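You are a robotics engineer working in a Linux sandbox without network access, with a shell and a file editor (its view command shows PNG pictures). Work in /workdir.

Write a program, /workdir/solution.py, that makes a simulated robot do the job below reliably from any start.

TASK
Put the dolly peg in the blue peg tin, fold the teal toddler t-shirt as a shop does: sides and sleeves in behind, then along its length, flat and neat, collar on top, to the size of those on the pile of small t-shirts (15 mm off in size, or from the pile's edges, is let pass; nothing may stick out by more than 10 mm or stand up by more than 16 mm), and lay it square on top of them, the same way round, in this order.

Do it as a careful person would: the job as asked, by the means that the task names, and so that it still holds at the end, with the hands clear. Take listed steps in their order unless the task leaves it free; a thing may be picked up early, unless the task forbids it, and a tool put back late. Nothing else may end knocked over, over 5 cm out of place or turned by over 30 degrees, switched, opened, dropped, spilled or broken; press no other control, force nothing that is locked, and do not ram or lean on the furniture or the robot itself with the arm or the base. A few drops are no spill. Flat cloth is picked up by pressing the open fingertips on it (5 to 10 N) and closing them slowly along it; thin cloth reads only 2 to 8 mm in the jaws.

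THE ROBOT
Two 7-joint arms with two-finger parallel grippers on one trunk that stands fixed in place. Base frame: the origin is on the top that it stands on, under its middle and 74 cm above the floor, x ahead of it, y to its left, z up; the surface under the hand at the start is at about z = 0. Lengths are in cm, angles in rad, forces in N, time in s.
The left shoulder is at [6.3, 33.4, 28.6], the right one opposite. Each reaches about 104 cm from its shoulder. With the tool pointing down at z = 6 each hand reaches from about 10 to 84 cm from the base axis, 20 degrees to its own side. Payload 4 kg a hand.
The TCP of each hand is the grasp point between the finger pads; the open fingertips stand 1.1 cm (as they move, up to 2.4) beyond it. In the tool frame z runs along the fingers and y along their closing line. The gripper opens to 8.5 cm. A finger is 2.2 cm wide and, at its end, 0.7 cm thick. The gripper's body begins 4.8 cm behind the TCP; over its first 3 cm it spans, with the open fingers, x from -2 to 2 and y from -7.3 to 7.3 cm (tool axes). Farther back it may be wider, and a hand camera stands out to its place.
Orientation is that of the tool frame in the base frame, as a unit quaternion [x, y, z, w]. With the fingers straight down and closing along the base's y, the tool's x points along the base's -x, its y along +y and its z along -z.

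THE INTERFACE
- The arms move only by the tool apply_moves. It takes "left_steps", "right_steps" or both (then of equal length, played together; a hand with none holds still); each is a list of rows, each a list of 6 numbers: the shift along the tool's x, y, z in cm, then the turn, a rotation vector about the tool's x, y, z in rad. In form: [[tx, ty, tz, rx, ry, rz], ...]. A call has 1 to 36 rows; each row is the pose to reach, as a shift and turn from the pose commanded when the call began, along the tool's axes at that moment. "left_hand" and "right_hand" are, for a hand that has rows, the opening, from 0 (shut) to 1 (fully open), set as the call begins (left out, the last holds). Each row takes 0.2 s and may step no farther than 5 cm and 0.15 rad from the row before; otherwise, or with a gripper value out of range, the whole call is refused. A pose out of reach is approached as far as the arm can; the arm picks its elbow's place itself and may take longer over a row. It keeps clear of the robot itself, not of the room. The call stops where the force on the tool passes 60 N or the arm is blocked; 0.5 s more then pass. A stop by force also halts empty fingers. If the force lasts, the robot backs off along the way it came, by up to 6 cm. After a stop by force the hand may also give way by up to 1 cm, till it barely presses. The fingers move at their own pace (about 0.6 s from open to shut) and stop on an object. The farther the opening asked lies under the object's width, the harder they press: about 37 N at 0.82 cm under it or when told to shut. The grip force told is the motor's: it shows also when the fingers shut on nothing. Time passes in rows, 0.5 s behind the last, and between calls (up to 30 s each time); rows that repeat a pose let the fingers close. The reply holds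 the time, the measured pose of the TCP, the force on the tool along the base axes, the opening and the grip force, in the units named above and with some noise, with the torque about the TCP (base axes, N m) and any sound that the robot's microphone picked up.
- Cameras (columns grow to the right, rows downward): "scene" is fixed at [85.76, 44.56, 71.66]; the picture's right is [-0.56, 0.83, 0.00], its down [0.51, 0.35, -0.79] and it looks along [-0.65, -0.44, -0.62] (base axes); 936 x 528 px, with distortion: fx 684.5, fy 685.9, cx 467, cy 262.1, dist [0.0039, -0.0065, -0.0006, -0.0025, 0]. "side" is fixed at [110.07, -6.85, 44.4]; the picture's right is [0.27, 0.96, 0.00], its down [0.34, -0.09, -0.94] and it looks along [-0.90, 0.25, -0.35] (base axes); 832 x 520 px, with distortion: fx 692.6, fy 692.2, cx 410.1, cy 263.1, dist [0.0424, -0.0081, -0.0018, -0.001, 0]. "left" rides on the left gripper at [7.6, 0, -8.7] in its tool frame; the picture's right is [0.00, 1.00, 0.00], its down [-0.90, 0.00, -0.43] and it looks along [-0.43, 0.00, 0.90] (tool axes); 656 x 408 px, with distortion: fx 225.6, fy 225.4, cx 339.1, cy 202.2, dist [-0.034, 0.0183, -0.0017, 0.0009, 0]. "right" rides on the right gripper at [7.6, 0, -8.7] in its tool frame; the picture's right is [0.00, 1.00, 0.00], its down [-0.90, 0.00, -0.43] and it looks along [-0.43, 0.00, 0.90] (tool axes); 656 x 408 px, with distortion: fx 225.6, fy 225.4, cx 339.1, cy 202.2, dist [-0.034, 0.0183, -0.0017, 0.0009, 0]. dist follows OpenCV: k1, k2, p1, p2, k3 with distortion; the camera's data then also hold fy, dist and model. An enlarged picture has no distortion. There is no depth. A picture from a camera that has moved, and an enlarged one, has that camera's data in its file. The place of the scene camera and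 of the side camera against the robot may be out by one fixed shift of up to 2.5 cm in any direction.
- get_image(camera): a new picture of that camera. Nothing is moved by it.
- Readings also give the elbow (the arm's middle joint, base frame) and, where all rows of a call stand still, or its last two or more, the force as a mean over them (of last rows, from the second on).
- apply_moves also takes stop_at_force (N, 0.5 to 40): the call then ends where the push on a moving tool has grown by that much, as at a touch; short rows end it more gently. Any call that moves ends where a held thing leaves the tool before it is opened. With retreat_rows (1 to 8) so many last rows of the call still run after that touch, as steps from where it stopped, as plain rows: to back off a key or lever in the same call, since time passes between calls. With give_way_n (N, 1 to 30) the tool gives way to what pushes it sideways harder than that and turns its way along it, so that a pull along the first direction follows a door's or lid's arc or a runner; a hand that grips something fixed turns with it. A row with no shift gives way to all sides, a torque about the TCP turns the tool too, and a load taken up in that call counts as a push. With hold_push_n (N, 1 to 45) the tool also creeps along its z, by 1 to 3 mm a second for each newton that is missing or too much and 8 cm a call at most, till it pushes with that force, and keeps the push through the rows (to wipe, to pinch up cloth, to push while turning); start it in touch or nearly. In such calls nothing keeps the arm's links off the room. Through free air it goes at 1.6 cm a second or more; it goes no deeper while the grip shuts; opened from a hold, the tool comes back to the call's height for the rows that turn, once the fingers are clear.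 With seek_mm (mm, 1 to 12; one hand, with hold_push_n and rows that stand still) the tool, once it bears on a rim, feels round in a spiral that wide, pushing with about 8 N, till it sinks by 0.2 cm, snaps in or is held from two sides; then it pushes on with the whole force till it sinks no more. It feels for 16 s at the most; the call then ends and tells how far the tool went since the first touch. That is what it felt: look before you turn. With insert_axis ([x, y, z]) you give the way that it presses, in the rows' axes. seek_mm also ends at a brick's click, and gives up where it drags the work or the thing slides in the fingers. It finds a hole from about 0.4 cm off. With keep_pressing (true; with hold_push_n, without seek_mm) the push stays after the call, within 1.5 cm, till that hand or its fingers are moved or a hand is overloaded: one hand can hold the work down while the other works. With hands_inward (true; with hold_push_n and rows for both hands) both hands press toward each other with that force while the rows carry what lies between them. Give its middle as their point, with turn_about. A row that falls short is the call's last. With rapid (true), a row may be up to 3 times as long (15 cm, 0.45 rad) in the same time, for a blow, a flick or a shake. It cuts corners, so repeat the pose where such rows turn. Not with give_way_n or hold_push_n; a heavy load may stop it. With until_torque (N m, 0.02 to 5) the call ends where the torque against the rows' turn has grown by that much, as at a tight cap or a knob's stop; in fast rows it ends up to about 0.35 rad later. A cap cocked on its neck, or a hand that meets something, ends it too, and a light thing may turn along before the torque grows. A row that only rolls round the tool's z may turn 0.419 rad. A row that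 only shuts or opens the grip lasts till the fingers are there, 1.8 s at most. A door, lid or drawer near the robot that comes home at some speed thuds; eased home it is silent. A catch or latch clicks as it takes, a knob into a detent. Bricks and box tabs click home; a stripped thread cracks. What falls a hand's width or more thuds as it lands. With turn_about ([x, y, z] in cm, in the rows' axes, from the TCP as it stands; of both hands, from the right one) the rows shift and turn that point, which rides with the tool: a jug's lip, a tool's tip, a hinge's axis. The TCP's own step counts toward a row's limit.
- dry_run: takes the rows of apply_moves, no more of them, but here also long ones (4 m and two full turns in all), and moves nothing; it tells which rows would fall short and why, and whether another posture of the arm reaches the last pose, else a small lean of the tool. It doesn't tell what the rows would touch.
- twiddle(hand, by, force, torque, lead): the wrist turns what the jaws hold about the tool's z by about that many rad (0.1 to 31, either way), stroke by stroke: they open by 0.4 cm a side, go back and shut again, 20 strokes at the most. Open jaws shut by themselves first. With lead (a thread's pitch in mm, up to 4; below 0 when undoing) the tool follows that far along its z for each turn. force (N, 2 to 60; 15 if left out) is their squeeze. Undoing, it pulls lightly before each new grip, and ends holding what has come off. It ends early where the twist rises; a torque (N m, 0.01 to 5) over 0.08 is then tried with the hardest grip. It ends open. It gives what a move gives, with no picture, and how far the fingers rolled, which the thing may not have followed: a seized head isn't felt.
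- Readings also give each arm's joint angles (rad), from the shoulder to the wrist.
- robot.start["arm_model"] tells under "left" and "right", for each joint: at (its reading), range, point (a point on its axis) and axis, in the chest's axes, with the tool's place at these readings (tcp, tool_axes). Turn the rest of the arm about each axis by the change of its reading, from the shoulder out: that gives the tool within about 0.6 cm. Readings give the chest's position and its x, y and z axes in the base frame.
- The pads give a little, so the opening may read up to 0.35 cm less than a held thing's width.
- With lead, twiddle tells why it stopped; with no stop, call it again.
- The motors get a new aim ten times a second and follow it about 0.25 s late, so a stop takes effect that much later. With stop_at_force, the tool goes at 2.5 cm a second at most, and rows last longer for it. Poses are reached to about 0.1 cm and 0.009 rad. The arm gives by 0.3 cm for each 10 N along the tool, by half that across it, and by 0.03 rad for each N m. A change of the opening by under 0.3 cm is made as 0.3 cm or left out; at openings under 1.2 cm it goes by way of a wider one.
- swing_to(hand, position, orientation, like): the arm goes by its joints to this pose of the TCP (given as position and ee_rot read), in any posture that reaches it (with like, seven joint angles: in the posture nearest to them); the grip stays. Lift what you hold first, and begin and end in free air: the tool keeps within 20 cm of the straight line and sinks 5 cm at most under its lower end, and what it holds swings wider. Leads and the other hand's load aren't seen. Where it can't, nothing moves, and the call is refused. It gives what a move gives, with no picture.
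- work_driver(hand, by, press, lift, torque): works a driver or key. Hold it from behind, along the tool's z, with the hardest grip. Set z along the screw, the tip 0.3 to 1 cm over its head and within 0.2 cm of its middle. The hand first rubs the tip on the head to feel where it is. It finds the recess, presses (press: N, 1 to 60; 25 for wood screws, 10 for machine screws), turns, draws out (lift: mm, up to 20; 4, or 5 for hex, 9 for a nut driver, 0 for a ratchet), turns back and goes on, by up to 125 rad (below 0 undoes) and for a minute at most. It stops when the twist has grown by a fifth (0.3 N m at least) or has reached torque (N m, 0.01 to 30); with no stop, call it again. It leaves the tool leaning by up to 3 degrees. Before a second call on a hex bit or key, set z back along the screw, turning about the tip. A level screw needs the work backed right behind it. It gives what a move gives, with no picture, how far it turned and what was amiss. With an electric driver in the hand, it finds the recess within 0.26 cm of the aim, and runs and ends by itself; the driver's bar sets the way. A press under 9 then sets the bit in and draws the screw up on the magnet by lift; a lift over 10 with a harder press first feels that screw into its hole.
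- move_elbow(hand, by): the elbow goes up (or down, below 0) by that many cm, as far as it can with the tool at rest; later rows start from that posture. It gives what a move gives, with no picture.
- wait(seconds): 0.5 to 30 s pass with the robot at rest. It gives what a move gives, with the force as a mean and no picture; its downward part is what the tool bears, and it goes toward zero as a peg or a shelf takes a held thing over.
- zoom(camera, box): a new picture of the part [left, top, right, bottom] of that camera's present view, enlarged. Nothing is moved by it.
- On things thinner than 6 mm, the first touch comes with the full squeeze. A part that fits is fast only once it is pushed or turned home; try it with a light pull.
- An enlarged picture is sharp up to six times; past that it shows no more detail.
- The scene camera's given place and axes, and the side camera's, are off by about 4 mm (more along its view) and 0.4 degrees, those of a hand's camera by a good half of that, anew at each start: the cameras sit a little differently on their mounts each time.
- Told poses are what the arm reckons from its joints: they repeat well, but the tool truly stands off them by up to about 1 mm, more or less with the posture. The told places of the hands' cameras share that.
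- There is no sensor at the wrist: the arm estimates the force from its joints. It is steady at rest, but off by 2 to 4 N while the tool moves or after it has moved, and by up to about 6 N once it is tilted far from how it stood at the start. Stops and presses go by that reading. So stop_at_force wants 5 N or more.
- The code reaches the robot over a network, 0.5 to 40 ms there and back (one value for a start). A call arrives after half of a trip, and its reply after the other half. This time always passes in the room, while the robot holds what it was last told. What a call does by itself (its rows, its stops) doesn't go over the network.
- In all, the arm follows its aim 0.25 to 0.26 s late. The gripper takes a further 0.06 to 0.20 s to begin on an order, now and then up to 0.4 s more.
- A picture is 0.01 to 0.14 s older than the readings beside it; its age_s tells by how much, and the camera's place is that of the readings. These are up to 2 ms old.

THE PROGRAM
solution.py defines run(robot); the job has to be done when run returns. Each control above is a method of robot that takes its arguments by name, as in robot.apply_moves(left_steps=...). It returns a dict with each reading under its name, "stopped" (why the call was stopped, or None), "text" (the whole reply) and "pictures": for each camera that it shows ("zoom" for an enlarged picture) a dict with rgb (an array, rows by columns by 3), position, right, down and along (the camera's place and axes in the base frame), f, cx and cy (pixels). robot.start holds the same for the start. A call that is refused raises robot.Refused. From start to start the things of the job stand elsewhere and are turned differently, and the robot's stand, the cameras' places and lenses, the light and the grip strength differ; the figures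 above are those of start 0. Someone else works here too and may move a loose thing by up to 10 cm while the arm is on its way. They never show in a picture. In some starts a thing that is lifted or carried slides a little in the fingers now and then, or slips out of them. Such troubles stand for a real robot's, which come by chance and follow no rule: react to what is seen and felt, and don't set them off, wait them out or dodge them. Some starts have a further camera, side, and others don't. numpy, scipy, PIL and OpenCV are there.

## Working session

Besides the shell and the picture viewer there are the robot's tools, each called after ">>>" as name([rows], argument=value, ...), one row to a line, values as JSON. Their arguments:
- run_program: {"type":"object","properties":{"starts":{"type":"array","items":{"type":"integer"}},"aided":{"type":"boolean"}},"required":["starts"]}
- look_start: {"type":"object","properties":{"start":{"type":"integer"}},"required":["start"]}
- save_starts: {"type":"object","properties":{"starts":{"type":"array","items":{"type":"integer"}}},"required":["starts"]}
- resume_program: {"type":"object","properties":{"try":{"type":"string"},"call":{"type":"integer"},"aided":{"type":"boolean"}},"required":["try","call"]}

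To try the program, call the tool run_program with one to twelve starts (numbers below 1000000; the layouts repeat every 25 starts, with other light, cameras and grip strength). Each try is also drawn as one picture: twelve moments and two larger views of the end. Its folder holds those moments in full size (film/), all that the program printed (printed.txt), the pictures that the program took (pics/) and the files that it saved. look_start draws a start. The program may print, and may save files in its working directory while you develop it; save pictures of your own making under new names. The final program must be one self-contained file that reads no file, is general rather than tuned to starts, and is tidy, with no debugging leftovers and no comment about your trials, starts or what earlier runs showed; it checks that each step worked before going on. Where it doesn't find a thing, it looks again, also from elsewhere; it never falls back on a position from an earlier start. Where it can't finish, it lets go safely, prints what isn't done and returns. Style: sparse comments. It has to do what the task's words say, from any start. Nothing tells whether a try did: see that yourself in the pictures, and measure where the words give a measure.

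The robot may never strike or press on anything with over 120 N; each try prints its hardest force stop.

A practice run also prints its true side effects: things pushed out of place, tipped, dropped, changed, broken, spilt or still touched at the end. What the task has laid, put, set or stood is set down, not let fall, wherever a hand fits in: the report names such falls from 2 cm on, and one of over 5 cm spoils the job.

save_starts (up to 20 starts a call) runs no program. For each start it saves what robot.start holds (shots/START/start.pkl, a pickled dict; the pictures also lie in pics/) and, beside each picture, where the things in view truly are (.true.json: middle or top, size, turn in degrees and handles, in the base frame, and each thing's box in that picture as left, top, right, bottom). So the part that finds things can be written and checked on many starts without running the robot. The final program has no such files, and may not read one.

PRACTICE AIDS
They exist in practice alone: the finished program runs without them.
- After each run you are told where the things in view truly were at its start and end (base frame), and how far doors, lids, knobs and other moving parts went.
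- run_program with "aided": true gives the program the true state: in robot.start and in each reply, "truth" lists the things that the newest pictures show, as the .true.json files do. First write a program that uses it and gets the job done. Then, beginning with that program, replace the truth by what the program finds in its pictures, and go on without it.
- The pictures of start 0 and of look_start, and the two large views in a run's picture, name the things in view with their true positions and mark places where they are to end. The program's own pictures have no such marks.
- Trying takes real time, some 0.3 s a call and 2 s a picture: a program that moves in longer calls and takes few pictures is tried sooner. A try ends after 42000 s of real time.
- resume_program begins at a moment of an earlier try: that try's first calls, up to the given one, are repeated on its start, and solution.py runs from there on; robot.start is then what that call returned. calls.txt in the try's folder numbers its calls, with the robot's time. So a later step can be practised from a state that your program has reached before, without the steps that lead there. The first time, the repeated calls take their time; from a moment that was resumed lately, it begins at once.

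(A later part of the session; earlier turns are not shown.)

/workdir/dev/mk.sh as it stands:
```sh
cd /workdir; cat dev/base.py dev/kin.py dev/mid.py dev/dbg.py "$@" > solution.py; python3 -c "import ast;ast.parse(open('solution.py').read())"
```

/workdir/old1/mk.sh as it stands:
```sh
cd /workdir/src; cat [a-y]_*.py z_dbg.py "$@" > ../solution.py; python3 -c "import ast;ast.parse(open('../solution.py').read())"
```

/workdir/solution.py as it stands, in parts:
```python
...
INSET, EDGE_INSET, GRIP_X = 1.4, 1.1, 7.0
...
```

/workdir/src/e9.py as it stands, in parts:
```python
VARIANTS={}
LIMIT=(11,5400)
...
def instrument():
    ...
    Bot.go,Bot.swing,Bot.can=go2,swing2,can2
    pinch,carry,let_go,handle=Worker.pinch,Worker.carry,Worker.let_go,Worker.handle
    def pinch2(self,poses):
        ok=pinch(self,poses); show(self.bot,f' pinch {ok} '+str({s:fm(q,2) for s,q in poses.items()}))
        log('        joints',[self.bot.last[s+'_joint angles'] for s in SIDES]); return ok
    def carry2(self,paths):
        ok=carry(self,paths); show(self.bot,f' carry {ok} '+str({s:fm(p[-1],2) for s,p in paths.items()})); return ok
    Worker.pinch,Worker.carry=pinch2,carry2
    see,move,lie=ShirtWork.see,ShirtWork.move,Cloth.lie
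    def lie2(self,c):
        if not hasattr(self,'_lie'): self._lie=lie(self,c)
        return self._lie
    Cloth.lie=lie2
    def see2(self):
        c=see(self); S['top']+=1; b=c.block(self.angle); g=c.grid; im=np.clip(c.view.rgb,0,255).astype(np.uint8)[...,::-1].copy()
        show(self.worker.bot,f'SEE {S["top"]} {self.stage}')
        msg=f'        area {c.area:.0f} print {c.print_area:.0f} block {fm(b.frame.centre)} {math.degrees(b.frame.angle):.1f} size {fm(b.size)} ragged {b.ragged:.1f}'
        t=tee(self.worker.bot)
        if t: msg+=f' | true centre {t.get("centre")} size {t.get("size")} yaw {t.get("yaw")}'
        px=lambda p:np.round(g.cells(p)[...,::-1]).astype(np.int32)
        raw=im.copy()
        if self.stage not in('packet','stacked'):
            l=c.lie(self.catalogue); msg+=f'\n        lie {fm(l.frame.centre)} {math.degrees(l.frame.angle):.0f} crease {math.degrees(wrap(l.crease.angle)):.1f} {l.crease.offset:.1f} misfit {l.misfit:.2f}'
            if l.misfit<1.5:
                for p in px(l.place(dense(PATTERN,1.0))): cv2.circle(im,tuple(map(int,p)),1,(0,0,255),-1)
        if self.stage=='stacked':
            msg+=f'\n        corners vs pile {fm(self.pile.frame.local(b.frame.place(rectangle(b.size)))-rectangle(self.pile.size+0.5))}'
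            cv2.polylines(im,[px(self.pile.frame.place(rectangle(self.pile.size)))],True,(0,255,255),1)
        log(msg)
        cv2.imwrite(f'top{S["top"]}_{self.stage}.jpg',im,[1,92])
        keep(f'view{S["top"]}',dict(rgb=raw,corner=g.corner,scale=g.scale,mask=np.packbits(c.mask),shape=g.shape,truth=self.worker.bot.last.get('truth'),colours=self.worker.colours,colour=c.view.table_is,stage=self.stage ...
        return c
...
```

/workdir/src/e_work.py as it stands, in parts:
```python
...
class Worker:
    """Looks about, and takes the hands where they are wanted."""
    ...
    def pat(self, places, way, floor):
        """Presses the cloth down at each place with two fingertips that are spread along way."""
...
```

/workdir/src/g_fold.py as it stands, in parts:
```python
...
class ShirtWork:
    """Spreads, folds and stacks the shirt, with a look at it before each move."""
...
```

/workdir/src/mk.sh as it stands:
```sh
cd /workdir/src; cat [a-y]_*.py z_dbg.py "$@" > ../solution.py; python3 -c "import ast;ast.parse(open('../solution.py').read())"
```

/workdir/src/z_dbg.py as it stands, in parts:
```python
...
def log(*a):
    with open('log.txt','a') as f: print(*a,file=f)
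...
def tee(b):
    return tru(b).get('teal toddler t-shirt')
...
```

```bash
cat /tmp/bash_jobs.1000/02d2a81ba6bf/stdout /tmp/bash_jobs.1000/02d2a81ba6bf/stderr | cut -c1-190 | head -150
```

```text
layout 0
   FAULT 4.5 L:reach [[15.8, 31.7, 8.4, 2.6, -0.3, -0.2], [37.6, 19.1, 8.4, 5.8, -0.0, -0.1]]
  packet: NO ROUTE
      best 4.0 L:arm14 key 7 of 9 [[8.7, 7.8, 2.0, 3.0, -0.9, 0.3], [20.4, 0.9, 2.0, 3.2, 0.8, -0.4]]
      best 6.3 L:twist key 1 of 9 [[25.9, 37.8, 0.0, -0.2, -0.4, 0.4], [37.7, 31.2, 0.0, 2.6, -0.4, 0.3]]
   FAULT 4.8 L:reach [[24.3, 33.1, 8.8, 3.9, 0.2, -0.6], [6.2, 15.4, 8.8, 7.0, 0.3, -0.3]]
   FAULT 3.2 L:reach [[22.2, 35.3, 6.1, 3.9, 0.2, -0.6], [4.1, 17.5, 6.1, 7.0, 0.3, -0.3]]
  packet: NO ROUTE
      best 4.1 L:arm15 key 8 of 9 [[6.4, 3.9, 7.4, 3.1, -0.9, 0.3], [18.2, -3.0, 7.4, 3.2, 0.7, -0.4]]
      best 6.3 L:twist key 1 of 9 [[25.9, 37.8, 0.0, -0.2, -0.4, 0.4], [37.8, 31.1, 0.0, 2.6, -0.4, 0.3]]
   FAULT 4.7 L:reach [[24.3, 33.1, 8.8, 3.9, 0.2, -0.6], [6.2, 15.4, 8.8, 7.0, 0.3, -0.3]]
   FAULT 3.4 L:reach [[22.2, 35.3, 6.1, 3.9, 0.2, -0.6], [4.1, 17.5, 6.1, 7.0, 0.3, -0.3]]
0 TROUBLE too many calls 209 sim 357 cpu 103
layout 1
  cuffs: NO ROUTE
      best 1.1 cross key 11 of 13 [[47.0, 9.6, 0.6, -0.2, 0.0, -0.0], [7.0, 20.4, 0.6, 2.6, -0.1, 0.0]]
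      best 1.1 cross key 11 of 13 [[47.0, 9.6, 0.6, -0.1, 0.0, 0.0], [7.0, 20.4, 0.6, 5.8, -0.1, 0.1]]
  cuffs: NO ROUTE
      best 1.1 cross key 11 of 13 [[47.0, 9.7, 0.6, -0.2, 0.0, 0.0], [7.0, 20.3, 0.6, 2.7, -0.1, 0.0]]
      best 1.1 cross key 11 of 13 [[47.0, 9.7, 0.6, -0.2, 0.0, 0.0], [7.0, 20.3, 0.6, 5.8, -0.1, 0.0]]
  side: NO ROUTE
      best 7.5 L:reach key 7 of 19 [[13.3, 33.6, 44.0, 3.9, -0.1, 0.0], [-5.0, 14.9, 44.0, 3.9, -0.0, 0.2]]
      best 7.5 L:reach key 7 of 19 [[13.3, 33.6, 44.0, 0.8, -0.1, -0.0], [-5.0, 14.9, 44.0, 3.9, -0.0, 0.2]]
1 TROUBLE stuck calls 124 sim 203 cpu 73
layout 2
2 done calls 173 sim 257 cpu 39
layout 3
  open: NO ROUTE
      best 4.8 cross key 7 of 13 [[31.7, 46.3, 41.0, 0.3, -0.3, 1.1], [7.3, 39.7, 41.0, 3.6, 0.7, 0.5]]
      best 5.0 R:body8 key 7 of 13 [[29.7, 44.3, 41.0, 3.4, -0.0, 1.4], [5.3, 37.7, 41.0, 4.5, 1.0, 1.7]]
  open: NO ROUTE
      best 4.7 cross key 7 of 13 [[31.6, 46.3, 41.0, 0.4, -0.3, 1.1], [7.4, 39.8, 41.0, 3.6, 0.7, 0.5]]
      best 5.0 R:body8 key 7 of 13 [[29.6, 44.3, 41.0, 3.4, -0.0, 1.4], [5.4, 37.8, 41.0, 4.5, 0.9, 1.7]]
  open: NO ROUTE
      best 4.7 cross key 7 of 13 [[31.6, 46.3, 41.0, 0.4, -0.3, 1.1], [7.4, 39.8, 41.0, 3.6, 0.7, 0.5]]
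      best 5.0 R:body8 key 7 of 13 [[29.6, 44.3, 41.0, 3.4, -0.1, 1.4], [5.4, 37.8, 41.0, 4.5, 0.9, 1.7]]
3 TROUBLE stuck calls 139 sim 232 cpu 91
layout 4
   FAULT 14.8 L:reach [[29.6, 39.1, 33.5, 3.7, 0.6, 0.1], [7.8, 26.6, 33.5, 3.6, 0.3, 0.3]]
4 done calls 174 sim 264 cpu 43
layout 5
  open: NO ROUTE
      best 10.9 cross key 12 of 13 [[35.8, -5.8, 7.4, 1.0, -0.2, 0.2], [48.4, 16.0, 7.4, 4.2, -0.3, 0.4]]
      best 11.2 cross key 12 of 13 [[35.8, -7.8, 7.4, 1.0, -0.4, 0.5], [48.4, 14.0, 7.4, 4.2, -0.1, 0.1]]
  open: NO ROUTE
      best 10.9 cross key 12 of 13 [[35.8, -5.8, 7.4, 1.0, -0.2, 0.2], [48.4, 16.0, 7.4, 4.2, -0.3, 0.4]]
      best 11.2 cross key 12 of 13 [[35.8, -7.8, 7.4, 1.0, -0.4, 0.5], [48.4, 14.0, 7.4, 4.2, -0.1, 0.1]]
  open: NO ROUTE
      best 10.9 cross key 12 of 13 [[35.8, -5.8, 7.4, 1.0, -0.2, 0.2], [48.4, 16.0, 7.4, 4.2, -0.3, 0.4]]
      best 11.2 cross key 12 of 13 [[35.8, -7.8, 7.4, 1.0, -0.4, 0.5], [48.4, 14.0, 7.4, 4.2, -0.1, 0.1]]
5 TROUBLE stuck calls 141 sim 233 cpu 94
layout 6
  side: NO ROUTE
      best 1.9 R:room16 key 1 of 19 [[48.4, 8.7, 0.0, 1.1, -0.2, 0.1], [35.8, -13.8, 0.0, 4.2, 0.1, 0.1]]
      best 1.9 R:room16 key 1 of 19 [[48.4, 8.7, 0.0, 1.1, -0.2, 0.1], [35.8, -13.8, 0.0, 4.2, 0.1, 0.1]]
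  side: NO ROUTE
      best 8.5 L:reach key 6 of 19 [[17.3, 30.9, 49.0, 3.9, 0.0, 0.0], [-2.3, 13.6, 49.0, 3.9, 0.0, 0.2]]
      best 8.5 L:reach key 6 of 19 [[17.3, 30.9, 49.0, 0.7, 0.0, 0.0], [-2.3, 13.6, 49.0, 3.9, 0.0, 0.3]]
  side: NO ROUTE
      best 1.9 R:room16 key 1 of 19 [[48.4, 8.7, 0.0, 1.1, -0.2, 0.1], [35.8, -13.8, 0.0, 4.2, 0.1, 0.1]]
      best 1.9 R:room16 key 1 of 19 [[48.4, 8.7, 0.0, 1.1, -0.2, 0.1], [35.8, -13.8, 0.0, 4.2, 0.1, 0.1]]
6 TROUBLE stuck calls 86 sim 144 cpu 101
layout 7
  open: NO ROUTE
      best 7.6 L:reach key 4 of 13 [[13.2, 27.1, 46.0, 1.4, -0.0, 0.1], [10.0, 2.1, 46.0, 4.6, -0.0, 0.0]]
      best 8.0 cross key 7 of 13 [[35.6, 42.0, 41.0, 0.3, -0.3, 0.8], [10.4, 42.0, 41.0, 3.5, 1.0, 0.5]]
  hung: NO ROUTE
      best 1.1 L:own16 key 8 of 13 [[7.1, 26.7, 21.7, 1.8, -0.2, 0.6], [18.0, -13.8, 21.7, 4.9, 0.0, 0.0]]
      best 1.1 L:own16 key 8 of 13 [[7.1, 26.7, 21.7, 1.8, -0.2, 0.6], [18.0, -13.8, 21.7, 1.8, -0.0, 0.0]]
  hung: NO ROUTE
      best 1.0 L:own16 key 8 of 13 [[7.1, 26.7, 21.7, 1.8, -0.2, 0.6], [18.0, -13.8, 21.7, 4.9, 0.0, 0.0]]
      best 1.1 L:own16 key 8 of 13 [[7.1, 26.7, 21.7, 1.8, -0.2, 0.6], [18.0, -13.8, 21.7, 1.8, -0.0, 0.0]]
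7 TROUBLE stuck calls 88 sim 145 cpu 59
layout 8
  side: NO ROUTE
      best 7.0 L:reach key 7 of 19 [[13.3, 35.6, 44.0, 0.8, -0.1, -0.0], [-5.0, 16.9, 44.0, 3.9, -0.0, 0.2]]
      best 7.0 L:reach key 7 of 19 [[13.3, 35.6, 44.0, 3.9, -0.1, 0.0], [-5.0, 16.9, 44.0, 3.9, -0.0, 0.2]]
  packet: NO ROUTE
      best 1.7 L:body16 key 7 of 9 [[8.3, -2.1, 2.0, 2.3, 0.3, 0.8], [17.9, -11.8, 2.0, 2.4, -0.2, 0.1]]
      best 3.1 L:arm13 key 2 of 9 [[31.1, 20.8, 5.3, 2.2, -0.2, 0.7], [40.8, 11.2, 5.4, 5.3, 0.1, -0.6]]
  side: NO ROUTE
      best 7.0 L:reach key 7 of 19 [[13.3, 35.6, 44.0, 0.8, -0.1, -0.0], [-5.0, 16.9, 44.0, 3.9, -0.0, 0.2]]
      best 7.0 L:reach key 7 of 19 [[13.3, 35.6, 44.0, 3.9, -0.1, 0.0], [-5.0, 16.9, 44.0, 3.9, -0.0, 0.2]]
8 TROUBLE stuck calls 169 sim 281 cpu 93
layout 9
9 done calls 173 sim 254 cpu 48
layout 10
  packet: NO ROUTE
      best 1.7 R:room16 key 7 of 9 [[8.4, 6.0, 2.0, 2.5, -0.1, -0.1], [18.1, -3.6, 2.0, 2.5, 0.1, 0.2]]
      best 5.4 R:body17 key 8 of 9 [[5.2, 2.8, 7.4, 2.9, -0.8, 0.5], [14.9, -6.8, 7.4, 5.9, 0.5, -0.6]]
10 TROUBLE too many calls 194 sim 314 cpu 74
layout 11
  open: NO ROUTE
      best 1.0 R:reach key 6 of 13 [[41.5, -16.6, 46.0, 0.3, 0.3, -0.2], [17.2, -23.1, 46.0, 6.4, -0.0, 0.1]]
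      best 1.0 R:reach key 6 of 13 [[40.0, -15.1, 46.0, 0.3, 0.3, -0.2], [15.7, -21.6, 46.0, 6.5, -0.0, 0.1]]
  open: NO ROUTE
      best 1.0 R:reach key 6 of 13 [[41.5, -16.6, 46.0, 0.3, 0.3, -0.2], [17.2, -23.1, 46.0, 6.4, -0.0, 0.1]]
      best 1.0 R:reach key 6 of 13 [[40.0, -15.1, 46.0, 0.3, 0.3, -0.2], [15.7, -21.6, 46.0, 6.5, -0.0, 0.1]]
  open: NO ROUTE
      best 1.0 R:reach key 6 of 13 [[41.5, -16.6, 46.0, 0.3, 0.3, -0.2], [17.2, -23.1, 46.0, 6.4, -0.0, 0.1]]
      best 1.0 R:reach key 6 of 13 [[40.0, -15.1, 46.0, 0.3, 0.3, -0.2], [15.7, -21.6, 46.0, 6.5, -0.0, 0.1]]
11 TROUBLE stuck calls 142 sim 238 cpu 82
layout 12
   FAULT 4.0 L:arm8 [[29.3, 22.1, 11.1, 2.8, -0.3, 0.4], [56.5, 12.7, 12.6, 2.9, 0.5, -0.4]]
   FAULT 8.4 L:arm9 [[29.0, 23.3, 5.7, 2.8, -0.3, 0.1], [53.6, 16.4, 5.7, 2.9, 0.4, -0.3]]
12 done calls 174 sim 258 cpu 40
layout 13
  packet: NO ROUTE
      best 2.8 R:room10 key 4 of 9 [[32.3, 1.5, 11.4, 3.9, -0.1, -0.2], [22.7, -8.1, 11.4, 3.9, 1.6, 0.1]]
      best 3.8 R:room10 key 3 of 9 [[38.4, -4.6, 9.5, 0.8, -0.6, -0.5], [28.8, -14.2, 9.5, 6.4, 1.8, 0.1]]
  strip: NO ROUTE
      best 1.6 L:room16 key 1 of 9 [[41.1, 13.4, 0.0, 5.0, -0.0, 0.1], [47.9, -11.4, 0.0, 1.8, -0.3, -0.1]]
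      best 1.6 L:room16 key 1 of 9 [[41.1, 13.4, 0.0, 1.8, -0.0, 0.1], [47.9, -11.4, 0.0, 5.0, -0.3, -0.1]]
  side: NO ROUTE
      best 1.7 L:room16 key 1 of 19 [[41.1, 13.4, 0.0, 1.8, -0.1, 0.1], [47.9, -11.4, 0.0, 5.0, -0.3, -0.1]]
      best 1.7 L:room16 key 1 of 19 [[41.1, 13.4, 0.0, 1.8, -0.1, 0.1], [47.9, -11.4, 0.0, 5.0, -0.3, -0.1]]
13 TROUBLE stuck calls 141 sim 242 cpu 76
layout 14
   FAULT 4.7 L:reach [[16.4, 25.3, 10.9, 2.6, -0.3, -0.2], [38.2, 12.7, 10.9, 5.8, -0.1, -0.1]]
  packet: NO ROUTE
      best 3.9 L:arm14 key 7 of 9 [[10.7, 3.8, 2.0, 3.1, -0.9, 0.3], [22.5, -3.0, 2.0, 3.2, 0.8, -0.4]]
      best 4.1 L:arm15 key 7 of 9 [[10.7, 3.8, 2.0, 3.2, -0.9, 0.3], [22.5, -3.0, 2.0, 6.2, 0.7, -0.4]]
   FAULT 4.7 L:reach [[16.4, 25.3, 10.9, 2.6, -0.3, -0.2], [38.2, 12.7, 10.9, 5.8, -0.1, -0.1]]
  side: NO ROUTE
      best 3.4 cross key 7 of 19 [[26.5, 40.3, 44.0, 3.4, 0.4, -0.1], [1.3, 33.3, 44.0, 3.6, -1.1, 0.3]]
      best 5.3 cross key 7 of 19 [[26.5, 42.3, 44.0, 3.4, 0.7, -0.2], [1.3, 35.3, 44.0, 3.3, 0.3, 0.5]]
14 TROUBLE too many calls 197 sim 335 cpu 95
layout 15
  packet: NO ROUTE
      best 6.1 cross key 0 of 9 [[44.0, 12.5, 8.0, 2.4, -0.3, -0.3], [34.4, 22.1, 8.0, 5.5, -0.0, -0.0]]
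      best 6.1 cross key 0 of 9 [[44.0, 12.5, 8.0, 2.4, -0.4, -0.1], [34.4, 22.1, 8.0, 2.3, -0.1, -0.0]]
  strip: NO ROUTE
      best 1.9 cross key 8 of 9 [[24.5, -3.3, 6.8, 3.1, -0.2, 0.7], [46.7, 9.8, 6.8, 6.3, -0.2, 0.7]]
      best 1.9 cross key 8 of 9 [[24.5, -3.3, 6.8, 3.1, -0.2, 0.7], [46.7, 9.8, 6.8, 3.1, -0.2, 0.7]]
  side: NO ROUTE
      best 2.0 L:room16 key 1 of 19 [[43.2, 22.8, 0.0, 0.0, 0.2, 0.0], [17.5, 23.1, 0.0, 3.1, -0.1, -0.2]]
      best 2.0 L:room16 key 1 of 19 [[43.2, 22.8, 0.0, 0.0, 0.2, 0.0], [17.5, 23.1, 0.0, 3.1, -0.1, -0.2]]
15 TROUBLE stuck calls 187 sim 319 cpu 93
layout 16
  open: NO ROUTE
      best 12.5 cross key 7 of 13 [[8.2, 44.4, 41.0, 4.2, 0.1, -0.1], [-4.4, 22.6, 41.0, 4.1, -0.0, 0.2]]
      best 12.5 cross key 7 of 13 [[8.2, 44.4, 41.0, 1.4, -0.2, -0.1], [-4.4, 22.6, 41.0, 4.2, 0.4, 0.2]]
  open: NO ROUTE
      best 12.5 cross key 7 of 13 [[8.2, 44.4, 41.0, 4.2, 0.1, -0.1], [-4.4, 22.6, 41.0, 4.1, -0.0, 0.2]]
      best 12.5 cross key 7 of 13 [[8.2, 44.4, 41.0, 1.4, -0.2, -0.1], [-4.4, 22.6, 41.0, 4.2, 0.4, 0.2]]
  open: NO ROUTE
      best 12.5 cross key 7 of 13 [[8.2, 44.4, 41.0, 4.2, 0.1, -0.1], [-4.4, 22.6, 41.0, 4.1, -0.0, 0.2]]
      best 12.5 cross key 7 of 13 [[8.2, 44.4, 41.0, 1.4, -0.2, -0.1], [-4.4, 22.6, 41.0, 4.2, 0.4, 0.2]]
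16 TROUBLE stuck calls 136 sim 222 cpu 79
layout 17
```

```bash
cd /workdir; python3 - <<'E'
f='src/e9.py'
s=open(f).read()
s=s.replace("    see,move,lie=ShirtWork.see","""    pat=Worker.pat
    def pat2(self,places,way,floor):
        ok=pat(self,places,way,floor); t=tee(self.bot); log(f'   pat {ok} {len(places)}',t and t['top_z']); return ok
    Worker.pat=pat2
    see,move,lie=ShirtWork.see""")
s=s.replace("        if t: msg+=f' | true centre {t.get(\"centre\")} size {t.get(\"size\")} yaw {t.get(\"yaw\")}'\n","")
open(f,'w').write(s)
E
cat > src/v1.txt <<'E'
SLACK=3.0; LIMIT=(11,5400)
def is_half_folded(self,cloth,lie): return lie.misfit<0.7 and cloth.print_area<8 and abs(math.sin(lie.crease.angle))<0.15 and abs(lie.crease.offset-self.width/2)<2.4
ShirtWork.is_half_folded=is_half_folded
_pf=ShirtWork.press_flat
ShirtWork.press_flat=lambda self:_pf(self) or True
_L=[402,409,412,418,422,424,427,434,437,443,447,449]
for i,n in enumerate(_L):
    VARIANTS[n]=dict(EDGE_INSET=[0.0,0.6][i%2],EDGE_LEAN=[0,0.3][i//2%2],LAY_PITCH=[0.1,0.4,0.7][i//4],PRESS_STRIP=i%3>0)
E
sh src/mk.sh e9.py v1.txt
```

```text
(no output)
```

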